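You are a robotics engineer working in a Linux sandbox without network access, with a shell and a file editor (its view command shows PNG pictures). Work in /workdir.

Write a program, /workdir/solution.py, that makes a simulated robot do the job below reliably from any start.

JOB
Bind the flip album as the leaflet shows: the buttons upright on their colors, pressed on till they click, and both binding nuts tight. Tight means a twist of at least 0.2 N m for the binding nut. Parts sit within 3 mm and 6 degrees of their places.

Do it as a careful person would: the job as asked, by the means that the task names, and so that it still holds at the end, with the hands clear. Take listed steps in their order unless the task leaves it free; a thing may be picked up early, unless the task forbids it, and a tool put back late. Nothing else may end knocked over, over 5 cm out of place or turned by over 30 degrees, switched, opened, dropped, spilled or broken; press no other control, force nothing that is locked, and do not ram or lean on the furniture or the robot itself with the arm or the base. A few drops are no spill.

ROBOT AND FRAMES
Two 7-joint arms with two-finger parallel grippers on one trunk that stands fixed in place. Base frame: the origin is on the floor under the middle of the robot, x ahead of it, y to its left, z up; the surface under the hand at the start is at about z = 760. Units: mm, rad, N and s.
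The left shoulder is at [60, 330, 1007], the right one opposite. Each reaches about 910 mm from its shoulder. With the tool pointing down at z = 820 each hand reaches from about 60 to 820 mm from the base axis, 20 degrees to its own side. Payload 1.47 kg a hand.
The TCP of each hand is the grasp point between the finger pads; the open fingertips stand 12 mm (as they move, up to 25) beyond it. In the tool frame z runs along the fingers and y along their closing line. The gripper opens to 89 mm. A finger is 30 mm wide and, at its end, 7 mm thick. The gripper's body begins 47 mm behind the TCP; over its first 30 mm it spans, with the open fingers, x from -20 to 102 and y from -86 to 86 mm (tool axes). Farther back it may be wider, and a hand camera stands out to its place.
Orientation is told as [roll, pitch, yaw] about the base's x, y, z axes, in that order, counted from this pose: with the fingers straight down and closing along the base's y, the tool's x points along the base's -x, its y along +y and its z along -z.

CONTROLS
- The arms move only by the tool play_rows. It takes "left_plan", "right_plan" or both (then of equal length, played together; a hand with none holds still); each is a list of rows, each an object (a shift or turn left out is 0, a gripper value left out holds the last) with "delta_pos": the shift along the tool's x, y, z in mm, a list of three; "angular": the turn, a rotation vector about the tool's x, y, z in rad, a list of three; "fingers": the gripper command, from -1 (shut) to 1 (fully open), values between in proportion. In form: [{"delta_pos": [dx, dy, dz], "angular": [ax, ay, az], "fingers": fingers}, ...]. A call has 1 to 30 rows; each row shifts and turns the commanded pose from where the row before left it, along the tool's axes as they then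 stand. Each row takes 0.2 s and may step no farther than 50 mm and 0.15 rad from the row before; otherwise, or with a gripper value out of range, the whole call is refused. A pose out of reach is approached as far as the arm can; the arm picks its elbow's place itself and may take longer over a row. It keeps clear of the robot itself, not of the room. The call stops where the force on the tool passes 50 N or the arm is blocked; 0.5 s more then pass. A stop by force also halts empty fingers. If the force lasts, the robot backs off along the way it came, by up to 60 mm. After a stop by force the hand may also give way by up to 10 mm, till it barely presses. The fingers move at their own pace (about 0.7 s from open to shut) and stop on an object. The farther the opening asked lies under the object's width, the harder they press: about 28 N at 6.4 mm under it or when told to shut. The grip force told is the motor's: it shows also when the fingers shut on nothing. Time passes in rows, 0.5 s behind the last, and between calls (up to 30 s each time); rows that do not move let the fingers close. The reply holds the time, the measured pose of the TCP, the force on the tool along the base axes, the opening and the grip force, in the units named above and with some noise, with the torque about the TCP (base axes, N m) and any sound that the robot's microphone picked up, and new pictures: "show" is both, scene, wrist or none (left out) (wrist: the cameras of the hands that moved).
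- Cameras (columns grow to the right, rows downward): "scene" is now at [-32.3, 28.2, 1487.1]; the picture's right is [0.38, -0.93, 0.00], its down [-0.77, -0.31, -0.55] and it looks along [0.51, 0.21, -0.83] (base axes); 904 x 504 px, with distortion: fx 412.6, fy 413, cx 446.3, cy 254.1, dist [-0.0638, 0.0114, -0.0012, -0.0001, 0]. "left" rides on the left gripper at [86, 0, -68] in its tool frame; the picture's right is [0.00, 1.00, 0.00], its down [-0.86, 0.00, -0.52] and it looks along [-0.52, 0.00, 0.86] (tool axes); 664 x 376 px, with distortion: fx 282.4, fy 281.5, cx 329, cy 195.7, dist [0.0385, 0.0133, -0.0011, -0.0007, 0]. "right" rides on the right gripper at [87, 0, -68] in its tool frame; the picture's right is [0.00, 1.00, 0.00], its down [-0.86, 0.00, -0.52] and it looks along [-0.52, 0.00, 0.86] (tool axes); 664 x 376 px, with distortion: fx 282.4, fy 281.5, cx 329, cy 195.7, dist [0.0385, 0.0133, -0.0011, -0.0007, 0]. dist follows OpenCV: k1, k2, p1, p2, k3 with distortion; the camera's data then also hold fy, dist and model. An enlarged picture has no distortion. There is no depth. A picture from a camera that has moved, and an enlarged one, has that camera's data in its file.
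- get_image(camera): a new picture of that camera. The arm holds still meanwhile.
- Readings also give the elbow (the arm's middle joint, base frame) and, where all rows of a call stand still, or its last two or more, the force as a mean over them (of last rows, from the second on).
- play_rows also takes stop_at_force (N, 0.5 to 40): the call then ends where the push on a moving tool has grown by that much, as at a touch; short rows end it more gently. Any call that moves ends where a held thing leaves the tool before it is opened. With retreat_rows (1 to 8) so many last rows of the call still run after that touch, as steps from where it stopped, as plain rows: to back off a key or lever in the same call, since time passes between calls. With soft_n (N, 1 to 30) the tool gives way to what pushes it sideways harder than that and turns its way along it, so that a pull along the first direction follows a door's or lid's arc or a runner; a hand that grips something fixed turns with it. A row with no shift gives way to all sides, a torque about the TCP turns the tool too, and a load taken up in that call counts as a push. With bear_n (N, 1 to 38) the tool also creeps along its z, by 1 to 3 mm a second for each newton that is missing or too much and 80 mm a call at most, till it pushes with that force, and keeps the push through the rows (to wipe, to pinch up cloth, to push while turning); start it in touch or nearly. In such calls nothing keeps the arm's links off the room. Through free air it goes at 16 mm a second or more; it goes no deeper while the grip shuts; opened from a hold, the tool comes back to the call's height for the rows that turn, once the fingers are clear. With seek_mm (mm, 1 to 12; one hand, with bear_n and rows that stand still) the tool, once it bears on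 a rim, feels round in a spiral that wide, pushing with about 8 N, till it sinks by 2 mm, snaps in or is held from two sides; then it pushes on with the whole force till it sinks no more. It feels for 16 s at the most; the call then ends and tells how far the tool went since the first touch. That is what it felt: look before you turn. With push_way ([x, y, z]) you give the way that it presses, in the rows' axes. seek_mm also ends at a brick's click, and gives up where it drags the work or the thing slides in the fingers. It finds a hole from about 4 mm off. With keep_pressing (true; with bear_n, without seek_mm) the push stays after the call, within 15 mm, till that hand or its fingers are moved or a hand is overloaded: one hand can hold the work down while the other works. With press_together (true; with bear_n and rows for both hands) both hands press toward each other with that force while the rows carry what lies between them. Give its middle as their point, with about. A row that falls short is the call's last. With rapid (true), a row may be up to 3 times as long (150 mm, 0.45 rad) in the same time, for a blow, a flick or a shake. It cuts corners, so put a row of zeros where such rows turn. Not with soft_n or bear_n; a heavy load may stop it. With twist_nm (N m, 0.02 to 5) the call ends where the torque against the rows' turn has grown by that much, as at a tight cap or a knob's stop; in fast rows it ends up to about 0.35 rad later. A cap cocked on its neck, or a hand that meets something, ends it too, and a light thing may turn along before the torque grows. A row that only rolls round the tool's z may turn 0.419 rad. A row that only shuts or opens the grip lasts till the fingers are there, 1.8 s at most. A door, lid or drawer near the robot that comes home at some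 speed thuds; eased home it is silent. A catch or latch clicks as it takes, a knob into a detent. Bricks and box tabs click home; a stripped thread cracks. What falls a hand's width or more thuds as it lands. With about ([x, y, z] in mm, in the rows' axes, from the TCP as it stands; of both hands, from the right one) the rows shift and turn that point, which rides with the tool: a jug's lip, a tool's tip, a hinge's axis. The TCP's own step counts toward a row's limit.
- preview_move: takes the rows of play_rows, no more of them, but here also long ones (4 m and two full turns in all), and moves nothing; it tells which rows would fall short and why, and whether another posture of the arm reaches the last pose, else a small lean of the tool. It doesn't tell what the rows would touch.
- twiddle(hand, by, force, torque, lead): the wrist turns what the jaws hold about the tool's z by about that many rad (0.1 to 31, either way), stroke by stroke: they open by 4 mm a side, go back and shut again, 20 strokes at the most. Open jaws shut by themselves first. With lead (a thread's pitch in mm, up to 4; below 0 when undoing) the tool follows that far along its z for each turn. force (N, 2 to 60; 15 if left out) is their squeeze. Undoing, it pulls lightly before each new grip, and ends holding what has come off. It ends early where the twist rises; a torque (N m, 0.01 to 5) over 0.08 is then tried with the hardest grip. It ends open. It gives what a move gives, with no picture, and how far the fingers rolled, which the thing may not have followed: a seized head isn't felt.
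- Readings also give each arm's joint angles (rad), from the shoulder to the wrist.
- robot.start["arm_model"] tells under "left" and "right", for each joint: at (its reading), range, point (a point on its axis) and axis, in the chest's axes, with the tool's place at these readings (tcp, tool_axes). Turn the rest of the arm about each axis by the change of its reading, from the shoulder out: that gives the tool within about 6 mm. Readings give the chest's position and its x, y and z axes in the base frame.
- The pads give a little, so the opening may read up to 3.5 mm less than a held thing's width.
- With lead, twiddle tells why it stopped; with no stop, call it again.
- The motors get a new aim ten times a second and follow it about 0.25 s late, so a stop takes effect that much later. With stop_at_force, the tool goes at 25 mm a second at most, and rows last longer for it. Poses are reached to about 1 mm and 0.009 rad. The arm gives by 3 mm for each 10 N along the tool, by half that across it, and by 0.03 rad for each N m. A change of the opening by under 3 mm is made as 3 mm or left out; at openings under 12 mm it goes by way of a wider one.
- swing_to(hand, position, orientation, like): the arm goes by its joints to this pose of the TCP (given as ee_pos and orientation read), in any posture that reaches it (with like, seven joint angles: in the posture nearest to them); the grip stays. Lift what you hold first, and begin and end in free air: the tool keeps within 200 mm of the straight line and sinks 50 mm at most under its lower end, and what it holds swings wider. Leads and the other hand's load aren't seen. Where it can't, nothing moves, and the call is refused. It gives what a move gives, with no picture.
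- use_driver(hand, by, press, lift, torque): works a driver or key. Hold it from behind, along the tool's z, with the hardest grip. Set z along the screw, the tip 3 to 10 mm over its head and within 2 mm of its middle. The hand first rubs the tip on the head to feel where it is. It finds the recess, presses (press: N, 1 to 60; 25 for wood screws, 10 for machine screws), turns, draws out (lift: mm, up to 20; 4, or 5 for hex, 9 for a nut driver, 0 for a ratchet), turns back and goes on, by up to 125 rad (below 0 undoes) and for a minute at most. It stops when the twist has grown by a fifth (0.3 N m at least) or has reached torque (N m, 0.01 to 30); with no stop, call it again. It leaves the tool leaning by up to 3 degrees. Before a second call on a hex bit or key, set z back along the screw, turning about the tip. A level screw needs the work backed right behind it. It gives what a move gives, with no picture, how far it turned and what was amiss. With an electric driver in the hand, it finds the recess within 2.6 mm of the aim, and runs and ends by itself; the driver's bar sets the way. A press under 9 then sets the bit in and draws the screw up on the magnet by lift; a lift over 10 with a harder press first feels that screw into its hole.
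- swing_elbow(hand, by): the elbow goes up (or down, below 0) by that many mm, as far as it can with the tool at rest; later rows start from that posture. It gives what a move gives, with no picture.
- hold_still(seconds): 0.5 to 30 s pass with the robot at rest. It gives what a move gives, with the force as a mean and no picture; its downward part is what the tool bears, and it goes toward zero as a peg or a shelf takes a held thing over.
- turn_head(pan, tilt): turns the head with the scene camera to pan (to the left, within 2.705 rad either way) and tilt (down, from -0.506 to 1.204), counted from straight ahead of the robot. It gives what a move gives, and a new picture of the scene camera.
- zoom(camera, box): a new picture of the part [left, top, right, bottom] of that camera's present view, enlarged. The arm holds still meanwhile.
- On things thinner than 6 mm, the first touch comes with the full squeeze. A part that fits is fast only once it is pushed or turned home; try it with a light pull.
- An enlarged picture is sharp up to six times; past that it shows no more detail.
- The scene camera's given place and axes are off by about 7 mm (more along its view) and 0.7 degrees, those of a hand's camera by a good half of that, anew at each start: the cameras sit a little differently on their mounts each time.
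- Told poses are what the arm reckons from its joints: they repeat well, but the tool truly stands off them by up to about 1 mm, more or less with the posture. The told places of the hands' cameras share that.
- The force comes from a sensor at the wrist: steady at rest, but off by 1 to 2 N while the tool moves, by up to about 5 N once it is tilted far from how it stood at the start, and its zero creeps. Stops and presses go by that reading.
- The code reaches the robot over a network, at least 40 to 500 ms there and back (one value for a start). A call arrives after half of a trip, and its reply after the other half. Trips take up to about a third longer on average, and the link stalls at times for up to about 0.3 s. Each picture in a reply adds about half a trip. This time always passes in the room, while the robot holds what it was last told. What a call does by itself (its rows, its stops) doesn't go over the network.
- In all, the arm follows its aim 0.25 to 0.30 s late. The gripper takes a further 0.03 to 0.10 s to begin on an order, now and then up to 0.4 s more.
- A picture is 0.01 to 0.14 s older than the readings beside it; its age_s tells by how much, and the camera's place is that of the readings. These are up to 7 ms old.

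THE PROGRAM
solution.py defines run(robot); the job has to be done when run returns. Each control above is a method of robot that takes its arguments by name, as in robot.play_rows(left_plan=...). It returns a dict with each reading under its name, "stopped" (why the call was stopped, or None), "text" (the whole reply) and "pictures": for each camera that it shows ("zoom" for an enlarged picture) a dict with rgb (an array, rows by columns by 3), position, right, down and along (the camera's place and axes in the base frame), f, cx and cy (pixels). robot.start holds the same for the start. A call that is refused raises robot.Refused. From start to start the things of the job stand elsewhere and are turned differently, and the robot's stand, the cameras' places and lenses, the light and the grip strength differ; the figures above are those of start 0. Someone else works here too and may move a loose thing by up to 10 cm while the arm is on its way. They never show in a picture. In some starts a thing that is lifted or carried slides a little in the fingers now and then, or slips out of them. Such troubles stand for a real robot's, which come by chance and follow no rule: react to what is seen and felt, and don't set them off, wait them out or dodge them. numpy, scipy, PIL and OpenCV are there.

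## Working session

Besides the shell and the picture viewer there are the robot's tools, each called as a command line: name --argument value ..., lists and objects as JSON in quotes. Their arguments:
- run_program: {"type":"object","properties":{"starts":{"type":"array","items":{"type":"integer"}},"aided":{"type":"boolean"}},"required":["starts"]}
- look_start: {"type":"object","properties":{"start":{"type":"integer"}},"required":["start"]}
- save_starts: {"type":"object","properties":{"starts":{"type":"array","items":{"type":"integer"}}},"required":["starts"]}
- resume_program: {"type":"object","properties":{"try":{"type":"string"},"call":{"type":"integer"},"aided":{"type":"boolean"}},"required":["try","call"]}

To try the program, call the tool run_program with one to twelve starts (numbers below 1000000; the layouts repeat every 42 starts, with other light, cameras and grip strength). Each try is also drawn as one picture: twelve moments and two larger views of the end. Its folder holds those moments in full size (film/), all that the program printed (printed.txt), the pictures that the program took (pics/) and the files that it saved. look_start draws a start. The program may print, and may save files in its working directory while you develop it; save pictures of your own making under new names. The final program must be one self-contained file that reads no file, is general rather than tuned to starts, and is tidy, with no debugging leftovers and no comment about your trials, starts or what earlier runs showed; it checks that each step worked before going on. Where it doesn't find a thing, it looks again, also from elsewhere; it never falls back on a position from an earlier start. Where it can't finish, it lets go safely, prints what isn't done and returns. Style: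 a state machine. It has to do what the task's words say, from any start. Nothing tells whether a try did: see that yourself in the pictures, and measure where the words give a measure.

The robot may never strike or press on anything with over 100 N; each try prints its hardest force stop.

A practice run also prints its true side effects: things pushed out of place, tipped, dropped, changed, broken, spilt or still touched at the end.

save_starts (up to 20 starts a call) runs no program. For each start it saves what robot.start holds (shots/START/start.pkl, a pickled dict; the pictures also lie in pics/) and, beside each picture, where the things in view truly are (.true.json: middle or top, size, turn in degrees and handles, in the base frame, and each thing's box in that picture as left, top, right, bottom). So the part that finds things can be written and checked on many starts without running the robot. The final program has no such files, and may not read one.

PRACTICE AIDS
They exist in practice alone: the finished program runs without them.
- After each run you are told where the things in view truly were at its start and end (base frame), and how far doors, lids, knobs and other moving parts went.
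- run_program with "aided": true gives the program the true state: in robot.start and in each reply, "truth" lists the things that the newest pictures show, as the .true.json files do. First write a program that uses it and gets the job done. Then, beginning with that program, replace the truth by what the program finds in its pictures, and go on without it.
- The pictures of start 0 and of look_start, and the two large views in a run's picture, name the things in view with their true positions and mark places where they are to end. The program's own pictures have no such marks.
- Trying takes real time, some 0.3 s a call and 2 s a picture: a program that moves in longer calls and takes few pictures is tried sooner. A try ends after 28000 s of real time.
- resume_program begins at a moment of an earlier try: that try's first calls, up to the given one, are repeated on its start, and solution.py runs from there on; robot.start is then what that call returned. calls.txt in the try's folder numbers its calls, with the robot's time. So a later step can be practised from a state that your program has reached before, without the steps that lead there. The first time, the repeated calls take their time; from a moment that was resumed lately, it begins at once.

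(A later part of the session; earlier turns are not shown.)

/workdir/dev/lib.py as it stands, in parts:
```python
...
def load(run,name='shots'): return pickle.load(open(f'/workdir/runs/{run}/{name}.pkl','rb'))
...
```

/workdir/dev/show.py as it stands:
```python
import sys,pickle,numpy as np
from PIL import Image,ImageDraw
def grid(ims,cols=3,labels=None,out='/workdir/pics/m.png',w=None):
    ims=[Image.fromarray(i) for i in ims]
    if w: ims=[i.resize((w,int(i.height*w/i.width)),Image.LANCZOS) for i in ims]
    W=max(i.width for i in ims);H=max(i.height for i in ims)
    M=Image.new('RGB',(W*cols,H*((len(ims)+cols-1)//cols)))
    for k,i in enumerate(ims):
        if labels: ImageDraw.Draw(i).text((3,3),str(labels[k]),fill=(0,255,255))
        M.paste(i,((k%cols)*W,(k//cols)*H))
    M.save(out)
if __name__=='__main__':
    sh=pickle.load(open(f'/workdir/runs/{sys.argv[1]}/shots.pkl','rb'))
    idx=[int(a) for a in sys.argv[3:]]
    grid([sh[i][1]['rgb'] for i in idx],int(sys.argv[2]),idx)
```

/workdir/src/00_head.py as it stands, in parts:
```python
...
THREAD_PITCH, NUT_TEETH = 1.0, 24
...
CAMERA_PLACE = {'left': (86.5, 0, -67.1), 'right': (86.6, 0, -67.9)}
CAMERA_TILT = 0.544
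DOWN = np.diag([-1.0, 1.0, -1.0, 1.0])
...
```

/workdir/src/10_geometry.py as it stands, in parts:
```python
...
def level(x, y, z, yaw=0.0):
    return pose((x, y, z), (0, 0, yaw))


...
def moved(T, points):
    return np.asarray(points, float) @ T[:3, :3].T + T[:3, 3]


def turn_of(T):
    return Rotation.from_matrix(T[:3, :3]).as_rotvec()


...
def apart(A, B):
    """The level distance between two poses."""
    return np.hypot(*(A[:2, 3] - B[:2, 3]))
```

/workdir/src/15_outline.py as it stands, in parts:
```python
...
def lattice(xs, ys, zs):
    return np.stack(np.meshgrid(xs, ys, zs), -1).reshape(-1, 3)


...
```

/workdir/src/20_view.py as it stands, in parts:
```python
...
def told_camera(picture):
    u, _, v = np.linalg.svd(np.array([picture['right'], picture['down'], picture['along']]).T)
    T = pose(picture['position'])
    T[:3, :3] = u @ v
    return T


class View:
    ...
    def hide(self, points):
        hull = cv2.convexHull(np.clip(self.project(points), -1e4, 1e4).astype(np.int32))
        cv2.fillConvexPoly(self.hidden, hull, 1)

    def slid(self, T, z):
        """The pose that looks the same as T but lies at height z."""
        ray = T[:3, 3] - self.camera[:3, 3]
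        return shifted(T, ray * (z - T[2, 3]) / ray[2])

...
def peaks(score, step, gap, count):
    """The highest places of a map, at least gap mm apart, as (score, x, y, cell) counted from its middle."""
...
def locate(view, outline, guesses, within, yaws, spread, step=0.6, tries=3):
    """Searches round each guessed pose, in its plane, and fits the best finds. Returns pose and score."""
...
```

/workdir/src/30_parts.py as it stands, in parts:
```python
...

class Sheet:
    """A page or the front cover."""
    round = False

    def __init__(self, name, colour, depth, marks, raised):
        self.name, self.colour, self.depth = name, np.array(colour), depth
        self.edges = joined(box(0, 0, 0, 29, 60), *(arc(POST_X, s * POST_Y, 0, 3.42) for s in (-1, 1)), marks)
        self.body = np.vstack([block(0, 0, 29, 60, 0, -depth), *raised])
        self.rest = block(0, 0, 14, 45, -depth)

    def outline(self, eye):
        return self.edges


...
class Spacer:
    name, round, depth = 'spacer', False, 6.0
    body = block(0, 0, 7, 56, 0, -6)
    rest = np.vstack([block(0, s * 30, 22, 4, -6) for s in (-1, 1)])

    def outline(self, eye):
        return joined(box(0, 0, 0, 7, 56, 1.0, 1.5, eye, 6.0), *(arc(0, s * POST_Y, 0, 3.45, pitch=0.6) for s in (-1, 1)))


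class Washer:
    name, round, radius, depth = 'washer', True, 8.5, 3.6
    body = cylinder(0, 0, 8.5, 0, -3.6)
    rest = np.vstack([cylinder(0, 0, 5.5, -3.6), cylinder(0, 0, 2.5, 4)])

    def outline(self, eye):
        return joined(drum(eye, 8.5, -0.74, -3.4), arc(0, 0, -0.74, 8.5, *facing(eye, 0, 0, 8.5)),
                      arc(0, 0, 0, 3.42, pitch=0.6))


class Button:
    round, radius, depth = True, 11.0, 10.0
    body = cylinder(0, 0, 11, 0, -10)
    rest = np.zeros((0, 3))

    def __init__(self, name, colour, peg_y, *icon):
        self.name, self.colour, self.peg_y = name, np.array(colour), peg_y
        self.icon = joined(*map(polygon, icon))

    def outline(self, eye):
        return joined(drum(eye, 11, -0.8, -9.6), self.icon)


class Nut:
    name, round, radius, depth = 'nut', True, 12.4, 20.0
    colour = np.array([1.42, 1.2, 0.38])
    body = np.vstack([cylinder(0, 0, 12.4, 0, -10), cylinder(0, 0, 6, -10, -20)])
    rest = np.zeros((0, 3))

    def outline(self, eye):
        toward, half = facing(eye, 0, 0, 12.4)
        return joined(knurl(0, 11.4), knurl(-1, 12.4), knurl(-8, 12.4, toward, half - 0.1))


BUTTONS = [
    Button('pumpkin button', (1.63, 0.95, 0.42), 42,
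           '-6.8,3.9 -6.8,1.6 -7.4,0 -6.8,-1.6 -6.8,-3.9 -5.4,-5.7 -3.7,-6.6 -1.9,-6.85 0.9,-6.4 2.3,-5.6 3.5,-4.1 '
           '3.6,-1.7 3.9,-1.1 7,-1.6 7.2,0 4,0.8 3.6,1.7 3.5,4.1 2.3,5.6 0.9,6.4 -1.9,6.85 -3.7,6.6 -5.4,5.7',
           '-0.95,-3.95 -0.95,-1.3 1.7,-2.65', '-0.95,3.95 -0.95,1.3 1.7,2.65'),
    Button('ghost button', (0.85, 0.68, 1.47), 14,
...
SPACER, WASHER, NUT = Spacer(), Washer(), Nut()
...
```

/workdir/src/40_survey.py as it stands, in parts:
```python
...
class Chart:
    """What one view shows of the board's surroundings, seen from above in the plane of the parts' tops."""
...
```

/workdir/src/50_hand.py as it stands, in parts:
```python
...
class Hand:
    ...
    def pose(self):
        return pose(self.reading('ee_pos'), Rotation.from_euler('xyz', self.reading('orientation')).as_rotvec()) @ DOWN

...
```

View /workdir/pics/m.png

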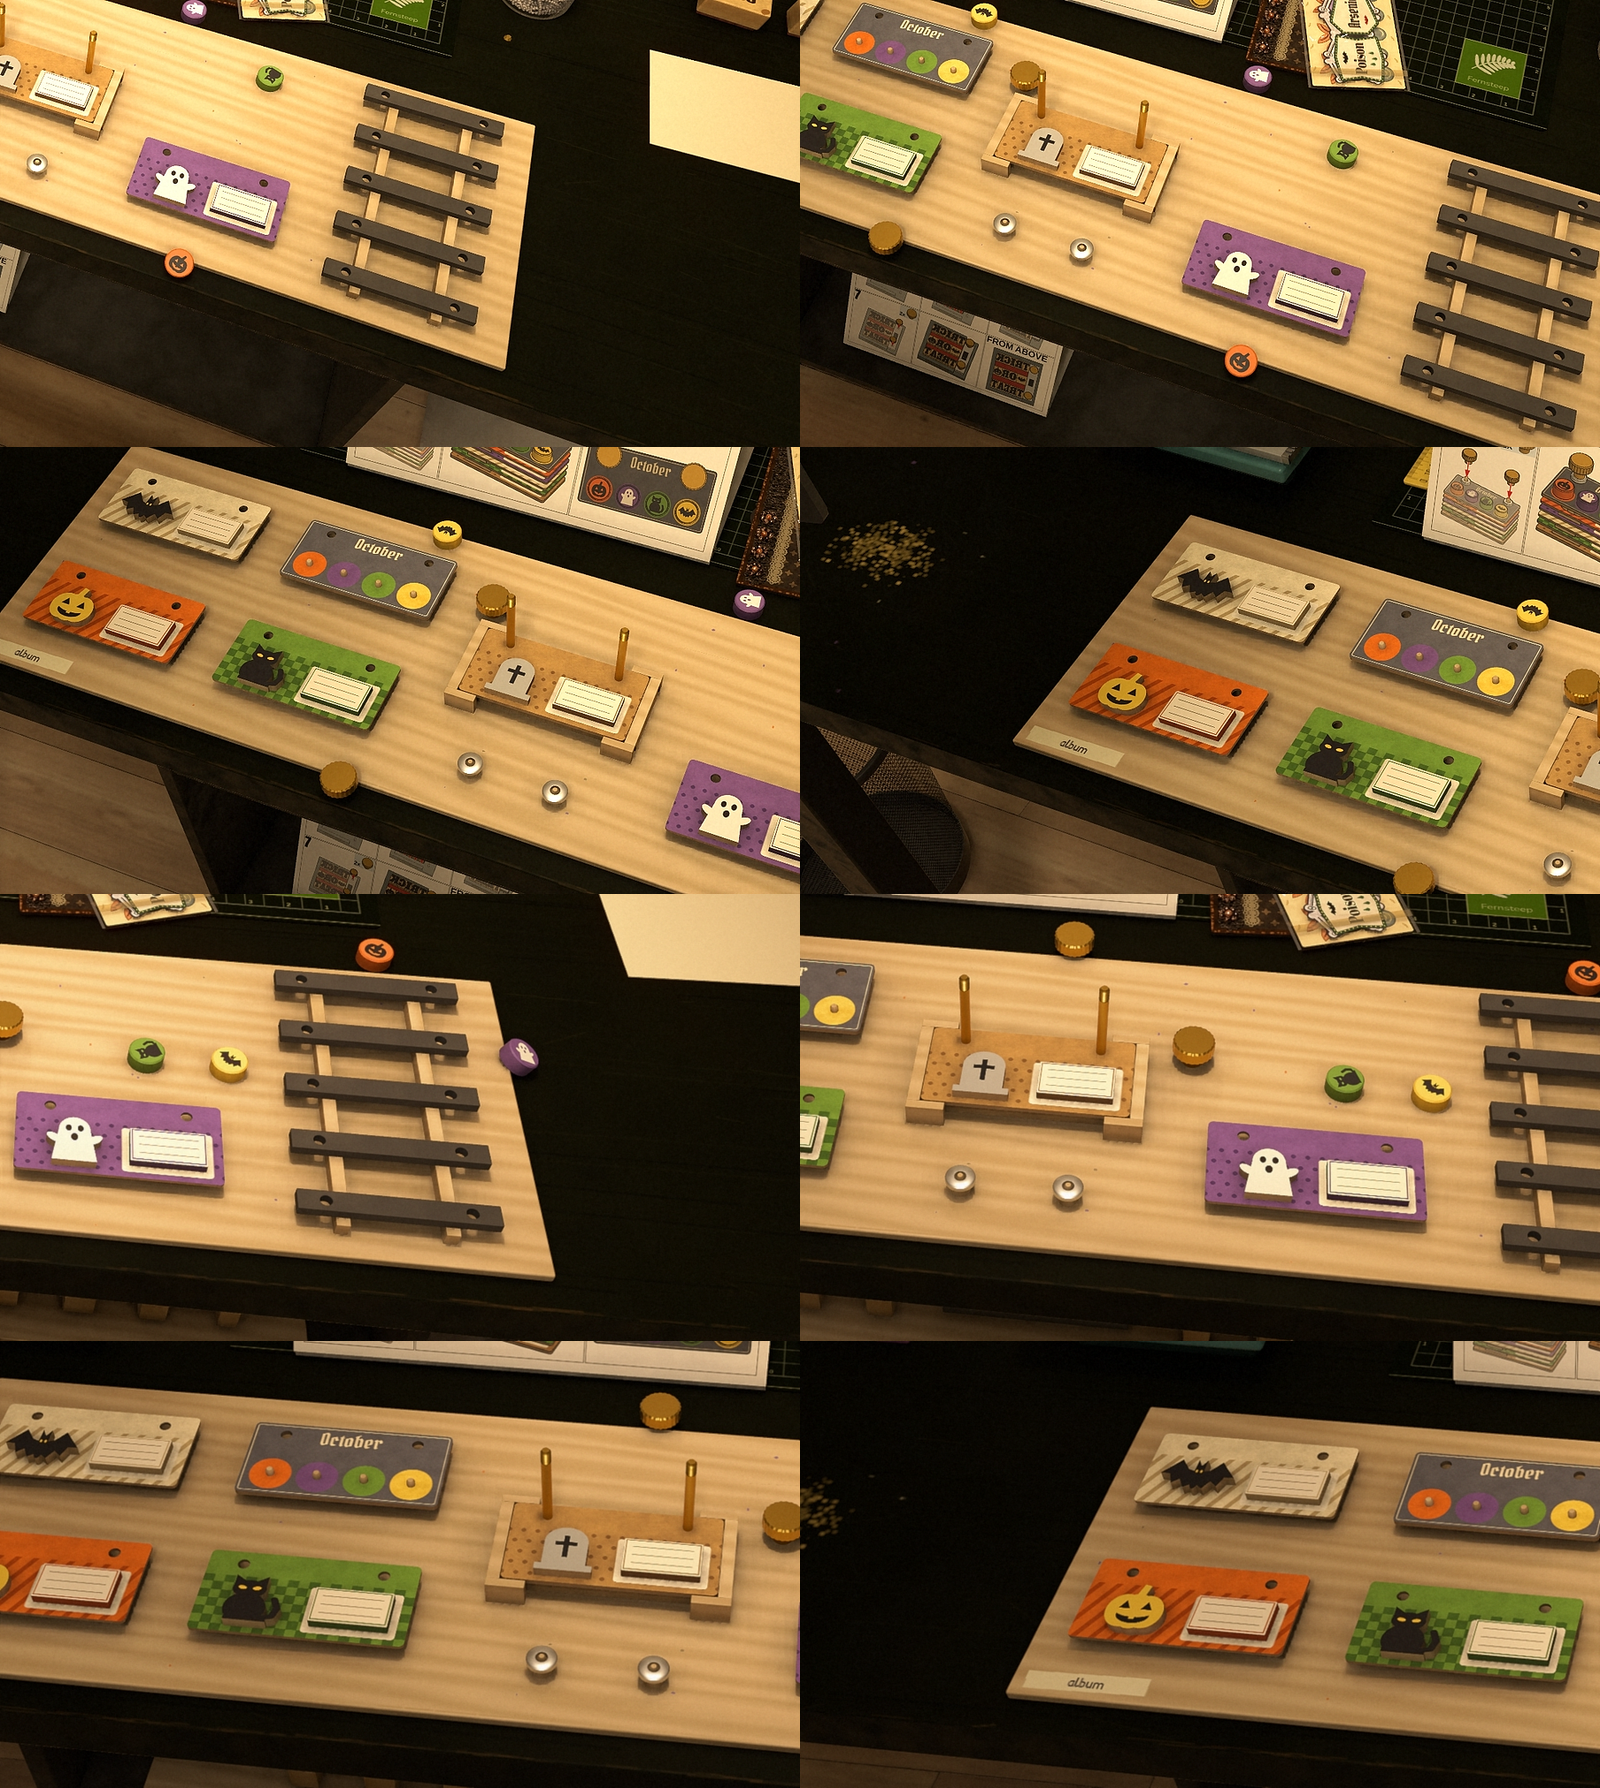

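```bash
cd /workdir && python - <<'E'
s=open('src/30_parts.py').read()
s=s.replace('''class Sheet:
    """A page or the front cover."""
    round = False
''','''class Sheet:
    """A page or the front cover."""
    round, period = False, 2 * np.pi
''')
s=s.replace("name, round, depth = 'spacer', False, 6.0","name, round, depth, period = 'spacer', False, 6.0, np.pi")
s=s.replace("name, round, radius, depth = 'washer', True, 8.5, 3.6","name, round, radius, depth, period = 'washer', True, 8.5, 3.6, 0.0\n    colour = np.array([0.8, 0.92, 1.28])")
s=s.replace("round, radius, depth = True, 11.0, 10.0","round, radius, depth, period = True, 11.0, 10.0, 2 * np.pi")
s=s.replace("name, round, radius, depth = 'nut', True, 12.4, 20.0","name, round, radius, depth, period = 'nut', True, 12.4, 20.0, 2 * np.pi / NUT_TEETH")
open('src/30_parts.py','w').write(s)
E
cat > dev/v2.py <<'E'
from lib import *
import sys
K=[*BUTTONS,NUT,WASHER]
def yaws_of(k): return np.arange(0,max(k.period,1e-3),min(np.radians(12),max(k.period,1e-3)/3 if k.period else 1))
for s in map(int,sys.argv[1:]):
    vs,B,tr=pickle.load(open(f'/tmp/head{s}.pkl','rb')); t0=time.time()
    for v in vs:
        for t in tr:
            if 'page' in t['name'] or 'cover' in t['name']: v.hide(moved(level(*t['centre'][:2],777),lattice([-29,29],[-60,60],[0,2])))
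        v.hide(moved(B,lattice([-29,29],[-60,60],[15])))
    chs=[Chart(v,B,(0,y),(160,130)) for v,y in zip(vs,(-315,-105,105,315))]
    print(s)
    for k in K:
        C=[]
        patch = cv2.getStructuringElement(cv2.MORPH_ELLIPSE, (2 * round(k.radius / 1.25) + 1,) * 2).astype(np.float32)
        for ch in chs:
            away=k.colour-1; d=ch.colour-1
            like=np.exp(-(np.linalg.norm(ch.colour-k.colour,axis=2)/(0.55*np.linalg.norm(away)))**2)*(ch.light>.12)*ch.shown
            sh=cv2.filter2D(like.astype(np.float32),-1,patch/patch.sum())
            C+=[(val,ch,ch.frame@level(x,y,0)) for val,x,y,_ in peaks(sh,1.25,22,3) if val>.12]
        C.sort(key=lambda c:-c[0]); D=[]
        for c in C:
            if all(apart(c[2],d[2])>15 for d in D): D.append(c)
        out=[]
        for val,ch,T in D[:5]:
            v=ch.view; mid=v.slid(T,766+k.depth*.7+(8 if k is WASHER else 0))
            G=[level(*mid[:2,3],766+k.depth+(8 if k is WASHER else 0))]
            U,q=locate(v,k.outline,G,8,yaws_of(k),(2,2,3,.15,.15,.1) if k in BUTTONS else (2,2,3,.02,.02,.1),step=0.7)
            c=moved(U,(0,0,-k.depth/2))
            tt=[t for t in tr if t['name']==k.name and np.hypot(*(c[:2]-t['centre'][:2]))<12]
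            out.append(f"{val:.2f} q{q:.2f} {np.round(c[:2]-B[:2,3])}"+(f" OK t{tt[0]['tilt']}" if tt else ''))
        print('   ',k.name[:5],' | '.join(out))
    print(round(time.time()-t0,1))
E
cd dev && (python v2.py 0 1 2 3 > /tmp/a.txt & python v2.py 6 7 13 17 > /tmp/b.txt; wait; cat /tmp/a.txt /tmp/b.txt)
```

```text
0
    pumpk 0.56 q0.50 [60. 71.] | 0.54 q0.42 [-121.  109.] | 0.34 q0.98 [-122. -162.] OK t26 | 0.29 q0.69 [109. 126.] | 0.23 q0.72 [ 156. -100.]
    ghost 0.78 q0.93 [ 129. -105.] OK t0 | 0.26 q0.53 [165. 195.] | 0.26 q0.51 [163. 224.] | 0.25 q0.40 [166.  -9.] | 0.25 q0.39 [166. 109.]
    cat b 0.55 q0.96 [  78. -186.] OK t0 | 0.23 q0.26 [124. -28.] | 0.22 q0.75 [109. 126.] | 0.20 q0.22 [125. -50.] | 0.16 q0.32 [-131.   -8.]
    bat b 0.89 q0.46 [-119.  110.] | 0.88 q0.46 [62. 69.] | 0.61 q0.94 [110. 126.] OK t0 | 0.25 q0.25 [124. -32.] | 0.25 q0.69 [  78. -186.]
    nut 0.82 q0.81 [52. 66.] | 0.79 q0.72 [-128.  103.] | 0.45 q0.70 [102. 123.] | 0.26 q0.38 [ 50. -42.] | 0.23 q0.55 [-128. -162.]
    washe 0.79 q0.39 [164. 220.] | 0.79 q0.38 [159. -59.] | 0.79 q0.43 [158. 184.] | 0.78 q0.32 [166. -20.] | 0.78 q0.28 [166.  -5.]
1.9
1
    pumpk 0.67 q0.98 [  35. -107.] OK t0 | 0.58 q0.42 [  58. -190.] | 0.57 q0.43 [89. 53.] | 0.35 q0.68 [ 113. -137.] | 0.24 q0.33 [51. 43.]
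    ghost 0.73 q0.92 [ 108. -200.] OK t0 | 0.27 q0.43 [166. -67.] | 0.27 q0.45 [166.  16.] | 0.25 q0.39 [166.  83.] | 0.25 q0.35 [167. -19.]
    cat b 0.79 q0.89 [126. -78.] OK t18 | 0.18 q0.37 [-130.  -42.] | 0.17 q0.28 [-133.   25.]
    bat b 0.91 q0.47 [  52. -189.] | 0.88 q0.39 [87. 52.] | 0.87 q0.73 [ 113. -137.] OK t36 | 0.34 q0.49 [69. 44.] | 0.26 q0.36 [  42. -193.]
    nut 0.84 q0.76 [  45. -190.] | 0.82 q0.81 [78. 48.] | 0.58 q0.43 [ 104. -137.] | 0.37 q0.58 [  27. -108.] | 0.31 q0.34 [64. 43.]
    washe 0.79 q0.37 [156. -71.] | 0.79 q0.28 [166. -33.] | 0.79 q0.47 [166.  14.] | 0.77 q0.36 [167. 209.] | 0.77 q0.22 [160. 186.]
1.7
2
    pumpk 0.57 q0.39 [ 69. -90.] | 0.56 q0.39 [118.   7.] | 0.56 q0.99 [ 132. -119.] OK t0 | 0.34 q0.68 [119. 124.] | 0.29 q0.24 [ 125. -190.]
    ghost 0.71 q0.96 [-121.  -26.] OK t27 | 0.16 q0.50 [-80. -28.] | 0.16 q0.42 [-79.  28.] | 0.15 q0.41 [ -42. -340.] | 0.14 q0.42 [ -33. -335.]
    cat b 0.53 q0.97 [  43. -144.] OK t0
    bat b 0.90 q0.42 [ 69. -90.] | 0.89 q0.43 [117.   7.] | 0.85 q0.76 [117. 123.] OK t26 | 0.43 q0.24 [ 125. -190.] | 0.25 q0.75 [  42. -144.]
    nut 0.83 q0.82 [106.   6.] | 0.83 q0.81 [ 59. -91.] | 0.58 q0.55 [106. 120.] | 0.32 q0.24 [ 109. -188.] | 0.30 q0.50 [ 155. -119.]
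    washe 0.73 q0.50 [-127.  -27.] | 0.49 q0.79 [-79.  30.] OK t0 | 0.46 q0.80 [-79. -30.] OK t0 | 0.39 q0.31 [ -42. -354.] | 0.38 q0.27 [ -87. -313.]
1.5
3
    pumpk 0.56 q0.37 [126. 140.] | 0.53 q0.42 [89.  2.] | 0.41 q0.99 [  42. -137.] OK t0 | 0.39 q0.25 [ 125. -178.] | 0.36 q0.15 [ 125. -209.]
    ghost 0.77 q0.83 [ 114. -143.] OK t36 | 0.25 q0.47 [168. 186.] | 0.25 q0.32 [169. 111.] | 0.25 q0.49 [164.  80.] | 0.24 q0.43 [168. -66.]
    cat b 0.75 q0.85 [121.  20.] OK t22 | 0.23 q0.69 [81. 41.] | 0.23 q0.13 [124. -20.] | 0.15 q0.31 [141. -92.]
    bat b 0.92 q0.41 [87.  3.] | 0.87 q0.44 [124. 140.] | 0.58 q0.19 [ 125. -193.] | 0.45 q0.87 [81. 42.] OK t0 | 0.43 q0.12 [125. -33.]
    nut 0.81 q0.79 [117. 134.] | 0.79 q0.79 [79. -1.] | 0.45 q0.22 [ 124. -204.] | 0.35 q0.61 [74. 39.] | 0.34 q0.20 [ 110. -216.]
    washe 0.77 q0.26 [160. 187.] | 0.76 q0.28 [167. 107.] | 0.75 q0.31 [160.  68.] | 0.75 q0.32 [166. -64.] | 0.74 q0.28 [167. -42.]
1.7
6
    pumpk 0.70 q0.38 [  69. -225.] | 0.62 q0.20 [ 124. -194.] | 0.60 q0.14 [ 124. -226.] | 0.58 q0.41 [123. 278.] | 0.50 q0.23 [ 125. -184.]
    ghost 0.56 q0.53 [  -1. -410.] OK t30 | 0.27 q0.44 [167. 213.] | 0.27 q0.45 [167. 183.] | 0.25 q0.36 [168.   2.] | 0.25 q0.35 [167. -28.]
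    cat b 0.44 q0.98 [-105. -232.] OK t0 | 0.16 q0.40 [ -97. -232.] OK t0 | 0.13 q0.29 [-131.  -21.]
    bat b 0.83 q0.39 [125. 277.] | 0.81 q0.46 [  68. -225.] | 0.72 q0.15 [ 125. -223.] | 0.69 q0.16 [ 125. -246.] | 0.63 q0.24 [ 125. -180.]
    nut 0.90 q0.81 [  58. -225.] | 0.85 q0.83 [113. 271.] | 0.66 q0.21 [ 123. -209.] | 0.64 q0.27 [ 114. -179.] | 0.51 q0.32 [ 122. -144.]
    washe 0.80 q0.27 [166.   3.] | 0.80 q0.26 [166. -16.] | 0.80 q0.25 [159. 183.] | 0.79 q0.37 [157. 211.] | 0.79 q0.39 [166.  29.]
1.7
7
    pumpk 0.85 q0.57 [ 117. -161.] OK t31 | 0.57 q0.38 [125.  24.] | 0.49 q0.37 [131. 357.] | 0.35 q0.70 [115. -88.] | 0.24 q0.28 [46. 49.]
    ghost 0.70 q0.63 [-119. -142.] OK t35 | 0.19 q0.29 [ -85. -298.] | 0.19 q0.27 [ -44. -323.] | 0.19 q0.27 [ -86. -333.] | 0.17 q0.69 [165. 212.]
    cat b 0.60 q0.99 [  11. -193.] OK t0 | 0.23 q0.42 [  18. -195.] OK t0 | 0.16 q0.40 [  11. -200.] OK t0
    bat b 0.90 q0.37 [129. 357.] | 0.89 q0.40 [125.  24.] | 0.86 q0.71 [115. -88.] OK t31 | 0.24 q0.28 [ 52. -51.] | 0.23 q0.29 [71. 50.]
    nut 0.82 q0.78 [114.  24.] | 0.78 q0.88 [118. 350.] | 0.56 q0.42 [104. -87.] | 0.42 q0.51 [ 103. -157.] | 0.26 q0.25 [54. 50.]
    washe 0.69 q0.40 [-126. -140.] | 0.67 q0.38 [157. 190.] | 0.66 q0.45 [156. 213.] | 0.59 q0.29 [ -42. -351.] | 0.59 q0.21 [ -42. -328.]
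1.7
13
    pumpk 0.60 q0.44 [96. 23.] | 0.58 q0.37 [  37. -110.] | 0.52 q0.97 [-125.   70.] OK t22 | 0.27 q0.43 [108.  26.] | 0.23 q0.33 [46. 55.]
    ghost 0.70 q0.99 [  41. -176.] OK t0 | 0.24 q0.50 [166. 191.] | 0.22 q0.77 [165. 212.] | 0.18 q0.24 [ -42. -319.] | 0.18 q0.32 [ -43. -355.]
    cat b 0.55 q0.98 [-69. -69.] OK t0 | 0.17 q0.56 [-121. -317.] | 0.14 q0.25 [-153.  315.] | 0.14 q0.32 [-80. -72.] | 0.13 q0.21 [-153.  372.]
    bat b 0.88 q0.45 [  45. -109.] | 0.86 q0.43 [109.  27.] | 0.60 q0.56 [-122. -316.] OK t24 | 0.26 q0.60 [93. 23.] | 0.22 q0.34 [74. 46.]
    nut 0.85 q0.79 [93. 23.] | 0.83 q0.84 [  35. -110.] | 0.37 q0.42 [-132. -313.] | 0.30 q0.47 [-136.   65.] | 0.29 q0.22 [120.  22.]
    washe 0.77 q0.37 [152. 185.] | 0.74 q0.43 [157. 212.] | 0.65 q0.62 [  40. -179.] | 0.63 q0.33 [156.  -7.] | 0.63 q0.38 [156.  18.]
1.8
17
    pumpk 0.68 q0.94 [ 128. -333.] OK t0 | 0.57 q0.39 [125. -16.] | 0.57 q0.47 [ 29. -96.] | 0.29 q0.63 [  18. -233.] | 0.29 q0.35 [132. -16.]
    ghost 0.81 q0.94 [  45. -410.] OK t26 | 0.26 q0.48 [169.  63.] | 0.26 q0.28 [167.  -5.] | 0.26 q0.38 [167.  86.] | 0.25 q0.42 [167. 213.]
    cat b 0.59 q0.96 [  21. -183.] OK t0 | 0.26 q0.63 [  19. -234.] | 0.14 q0.35 [  29. -184.] OK t0
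    bat b 0.89 q0.39 [124. -16.] | 0.88 q0.38 [ 40. -93.] | 0.55 q0.86 [  18. -233.] OK t0 | 0.33 q0.47 [104. -19.] | 0.29 q0.32 [ 124. -181.]
    nut 0.84 q0.77 [112. -16.] | 0.81 q0.80 [ 29. -94.] | 0.47 q0.58 [  10. -232.] | 0.34 q0.62 [ 114. -328.] | 0.33 q0.34 [127. -33.]
    washe 0.79 q0.32 [155.  -8.] | 0.79 q0.26 [164.  45.] | 0.79 q0.37 [152. 133.] | 0.79 q0.39 [155. 212.] | 0.77 q0.32 [165. 186.]
1.7
```

```bash
cd /workdir && cat > dev/v3.py <<'E'
from lib import *
res=pickle.load(open('/tmp/btn2.pkl','rb'))
A=[];Bq=[];R=[]
for s in (0,1,2,3,5,6,7,9,11,12,13,17):
    d=load(f'015_start{s}','data')
    for hn,c,pic,rd in d['looks']:
        mount=pose(CAMERA_PLACE[hn], (0, -CAMERA_TILT, 0)) @ level(0, 0, 0, np.pi / 2)
        ee=pose(rd[hn+'_ee_pos'], Rotation.from_euler('xyz', rd[hn+'_orientation']).as_rotvec()) @ DOWN
        tc=told_camera(pic)
        for s2,h2,v,k,T,q,t in res:
            if s2==s and np.allclose(v.told,tc):
                cen=moved(T,(0,0,-5)); cam=v.camera[:3,3]
                if t['tilt']==0: cen=cam+(cen-cam)*(t['centre'][2]-cam[2])/(cen[2]-cam[2])
                else: continue
                D=ee@mount@np.linalg.inv(tc); cen2=moved(D,cen); cam2=moved(D,cam); cen2=cam2+(cen2-cam2)*(t['centre'][2]-cam2[2])/(cen2[2]-cam2[2])
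                A.append(cen-t['centre']); Bq.append(cen2-t['centre']); R.append(np.r_[(np.linalg.inv(ee)@tc@np.linalg.inv(mount))[:3,3],1000*turn_of(np.linalg.inv(ee)@tc@np.linalg.inv(mount))])
A=np.array(A);Bq=np.array(Bq); print(len(A),'camera',A.mean(0),A.std(0),'ee',Bq.mean(0),Bq.std(0)); print(np.array(R)[:14]); print(np.std(R,0))
E
cd dev && python v3.py; grep -h -i -A3 "slip\|STOP" ../runs/01[1-4]_*/printed.txt | cut -c1-330 | head -40
```

```text
48 camera [ 0.06 -0.13  0.  ] [0.67 0.54 0.  ] ee [ 0.21 -0.08  0.  ] [0.54 0.43 0.  ]
[[-0.34  0.53 -0.01  2.11  0.97 -0.38]
 [ 0.03  0.88  0.62  0.59 -0.94  1.16]
 [-0.94  0.3   0.17  2.61  0.8  -2.31]
 [ 0.18 -0.55  0.12 -2.81 -1.47  0.66]
 [-0.45  0.31 -0.04  0.95 -1.25 -1.06]
 [ 0.48  0.51 -0.11 -2.61  1.11 -0.86]
 [-0.31  0.59 -0.45 -0.13 -1.14  0.43]
 [ 0.08  0.36  0.13  0.17  0.63  0.32]
 [ 0.45 -0.12 -0.1   0.07 -0.25 -0.81]
 [-0.01  0.36  0.46 -1.53  0.33 -0.65]
 [-0.26 -0.26  0.89  2.78 -0.81 -0.88]
 [-0.   -0.15 -0.31 -0.51 -2.06 -0.37]
 [-0.32  0.66 -0.03 -3.12  1.72 -0.6 ]
 [ 0.7   0.13  0.28  0.85  0.41 -1.6 ]]
[0.39 0.38 0.32 1.47 1.18 1.11]
   TEXT ['fingers rolled: 6.283', 'strokes: 3'] [('stopped', None), ('t', 389.4), ('fingers rolled', 6.283), ('strokes', 3)]
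439.1 left twiddle {'by': 12.56, 'lead': 1.0, 'force': 15} -> [495.2, 220.1, 865.5] [-0.016, -0.005, 1.585] F [0.2, -0.6, 0.3] T [0.09, 0.02, -0.01] w 37.6 0.0 None
   TEXT ['fingers rolled: 12.566', 'strokes: 5'] [('stopped', None), ('t', 439.1), ('fingers rolled', 12.566), ('strokes', 5)]
501.1 left twiddle {'by': 31, 'lead': 1.0, 'force': 15, 'torque': 0.35} -> [493.0, 220.4, 863.8] [-0.019, -0.019, 0.19] F [0.6, 0.0, 0.6] T [0.0, 0.08, -0.02] w 37.6 0.0 None
   TEXT ['fingers rolled: 17.104', 'strokes: 6'] [('stopped', None), ('t', 501.1), ('fingers rolled', 17.104), ('strokes', 6)]
526.7 left twiddle {'by': 31, 'lead': 1.0, 'force': 15, 'torque': 0.35} -> [493.8, 219.7, 865.3] [-0.026, 0.002, 1.082] F [0.1, 0.2, 0.4] T [-0.02, 0.01, -0.02] w 36.4 0.0 the twist at the wrist rose to the torque asked for
   TEXT ['fingers rolled: 2.391', 'strokes: 3', 'stopped: the twist at the wrist rose to the torque asked for'] [('stopped', 'the twist at the wrist rose to the torque asked for'), ('t', 526.7), ('fingers rolled', 2.391), ('strokes', 3)]
--
SLIP orange album page 39.1 [(1, array([-2. , -0.2,  0.4]), 0.0, 0, 58.0), (3, array([-2. , -0.2,  0.1]), 0.0, 0, 58.0)] None
--
SLIP pumpkin button 317.6 [(1, array([  0.7,  -0.1, -92.9]), 0.0, 0, 14.7)] None
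--
SLIP washer 126.7 [(1, array([-1.7, -0.6, -0.1]), 0.0, 0, 16.7), (3, array([-1.7, -0.3, -0.3]), 0.0, 0, 16.7)] None
blocked ghost button [524. 113. 771.] [524.0, 113.0, 771.0]
--
SLIP pumpkin button 168.7 [(1, array([ -1.4,  -0.3, -92.8]), 0.0, 0, 15.2)] None
SLIP cat button 182.8 [(1, array([ -1.1,  -0.5, -90.9]), 0.0, 0, 15.2)] None
SLIP purple album page 197.4 [(1, array([ -1.2,  -0.7, -90.8]), 0.0, 0, 51.2)] None
SLIP spacer strip 212.5 [(1, array([ -1. ,  -0.6, -83.3]), 0.0, 0, 8.0)] None
SLIP spacer strip 226.7 [(1, array([ -0.4,  -0.7, -83.5]), 0.0, 0, 7.6)] None
SLIP spacer strip 240.8 [(1, array([ -1.2,  -0.4, -84.3]), 0.0, 0, 7.6)] None
SLIP spacer strip 254.8 [(1, array([ -1.2,   0. , -83.3]), 0.0, 0, 7.2)] None
SLIP spacer strip 268.8 [(1, array([ -0.5,  -0.5, -83.8]), 0.0, 0, 6.0)] None
--
   STOP stopped in row 3 (left hand): the held thing left the tool; the commanded pose is now the measured one
SLIP purple album page 145.6 [(1, array([0.6, 0.2, 0.3]), 0.0, 2, 58.0), (2, array([  27.1,   19.4, -865. ]), -10.0, 180, 50.7)] thud
SLIP spacer strip 187.9 [(1, array([-1.9, -0.6,  0.4]), 0.0, 0, 14.1), (3, array([-1.6,  0.3,  0. ]), 0.0, 0, 14.1)] None
--
SLIP cream album page 17.9 [(1, array([ -0.4,   0.2, -91. ]), 0.0, 0, 50.7)] None
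SLIP orange album page 29.6 [(1, array([ -0.5,   0.1, -91.1]), 0.0, 0, 50.7)] None
SLIP green album page 41.5 [(1, array([ -0.7,   0.1, -90.9]), 0.0, 0, 50.7)] None
SLIP album front cover 53.1 [(1, array([ -1.3,   0. , -90.8]), 0.0, 0, 50.7)] None
SLIP washer 65.3 [(1, array([ -0.4,  -0.3, -86.5]), 0.0, 0, 9.9)] None
SLIP washer 76.8 [(1, array([ -0.9,  -0.4, -86.1]), 0.0, 0, 9.5)] None
SLIP ghost button 87.6 [(1, array([ -0.5,  -0.7, -77.6]), 0.0, 0, 15.0)] None
--
SLIP washer 127.8 [(1, array([-2. ,  0.4, -0.2]), -1.0, 0, 16.8), (3, array([-2.8, -0.3,  0.5]), -1.0, 0, 16.8)] None
MOVED purple album page [ 523. -185.  779.] ([521.0, -185.0, 779.0], -90.0, 0) 134.0
MOVED cat button [ 585. -212.  771.] ([583.0, -212.0, 771.0], 28.0, 0) 136.2
MOVED spacer strip [ 487. -340.  778.] ([485.0, -340.0, 778.0], -90.0, 0) 139.1
```

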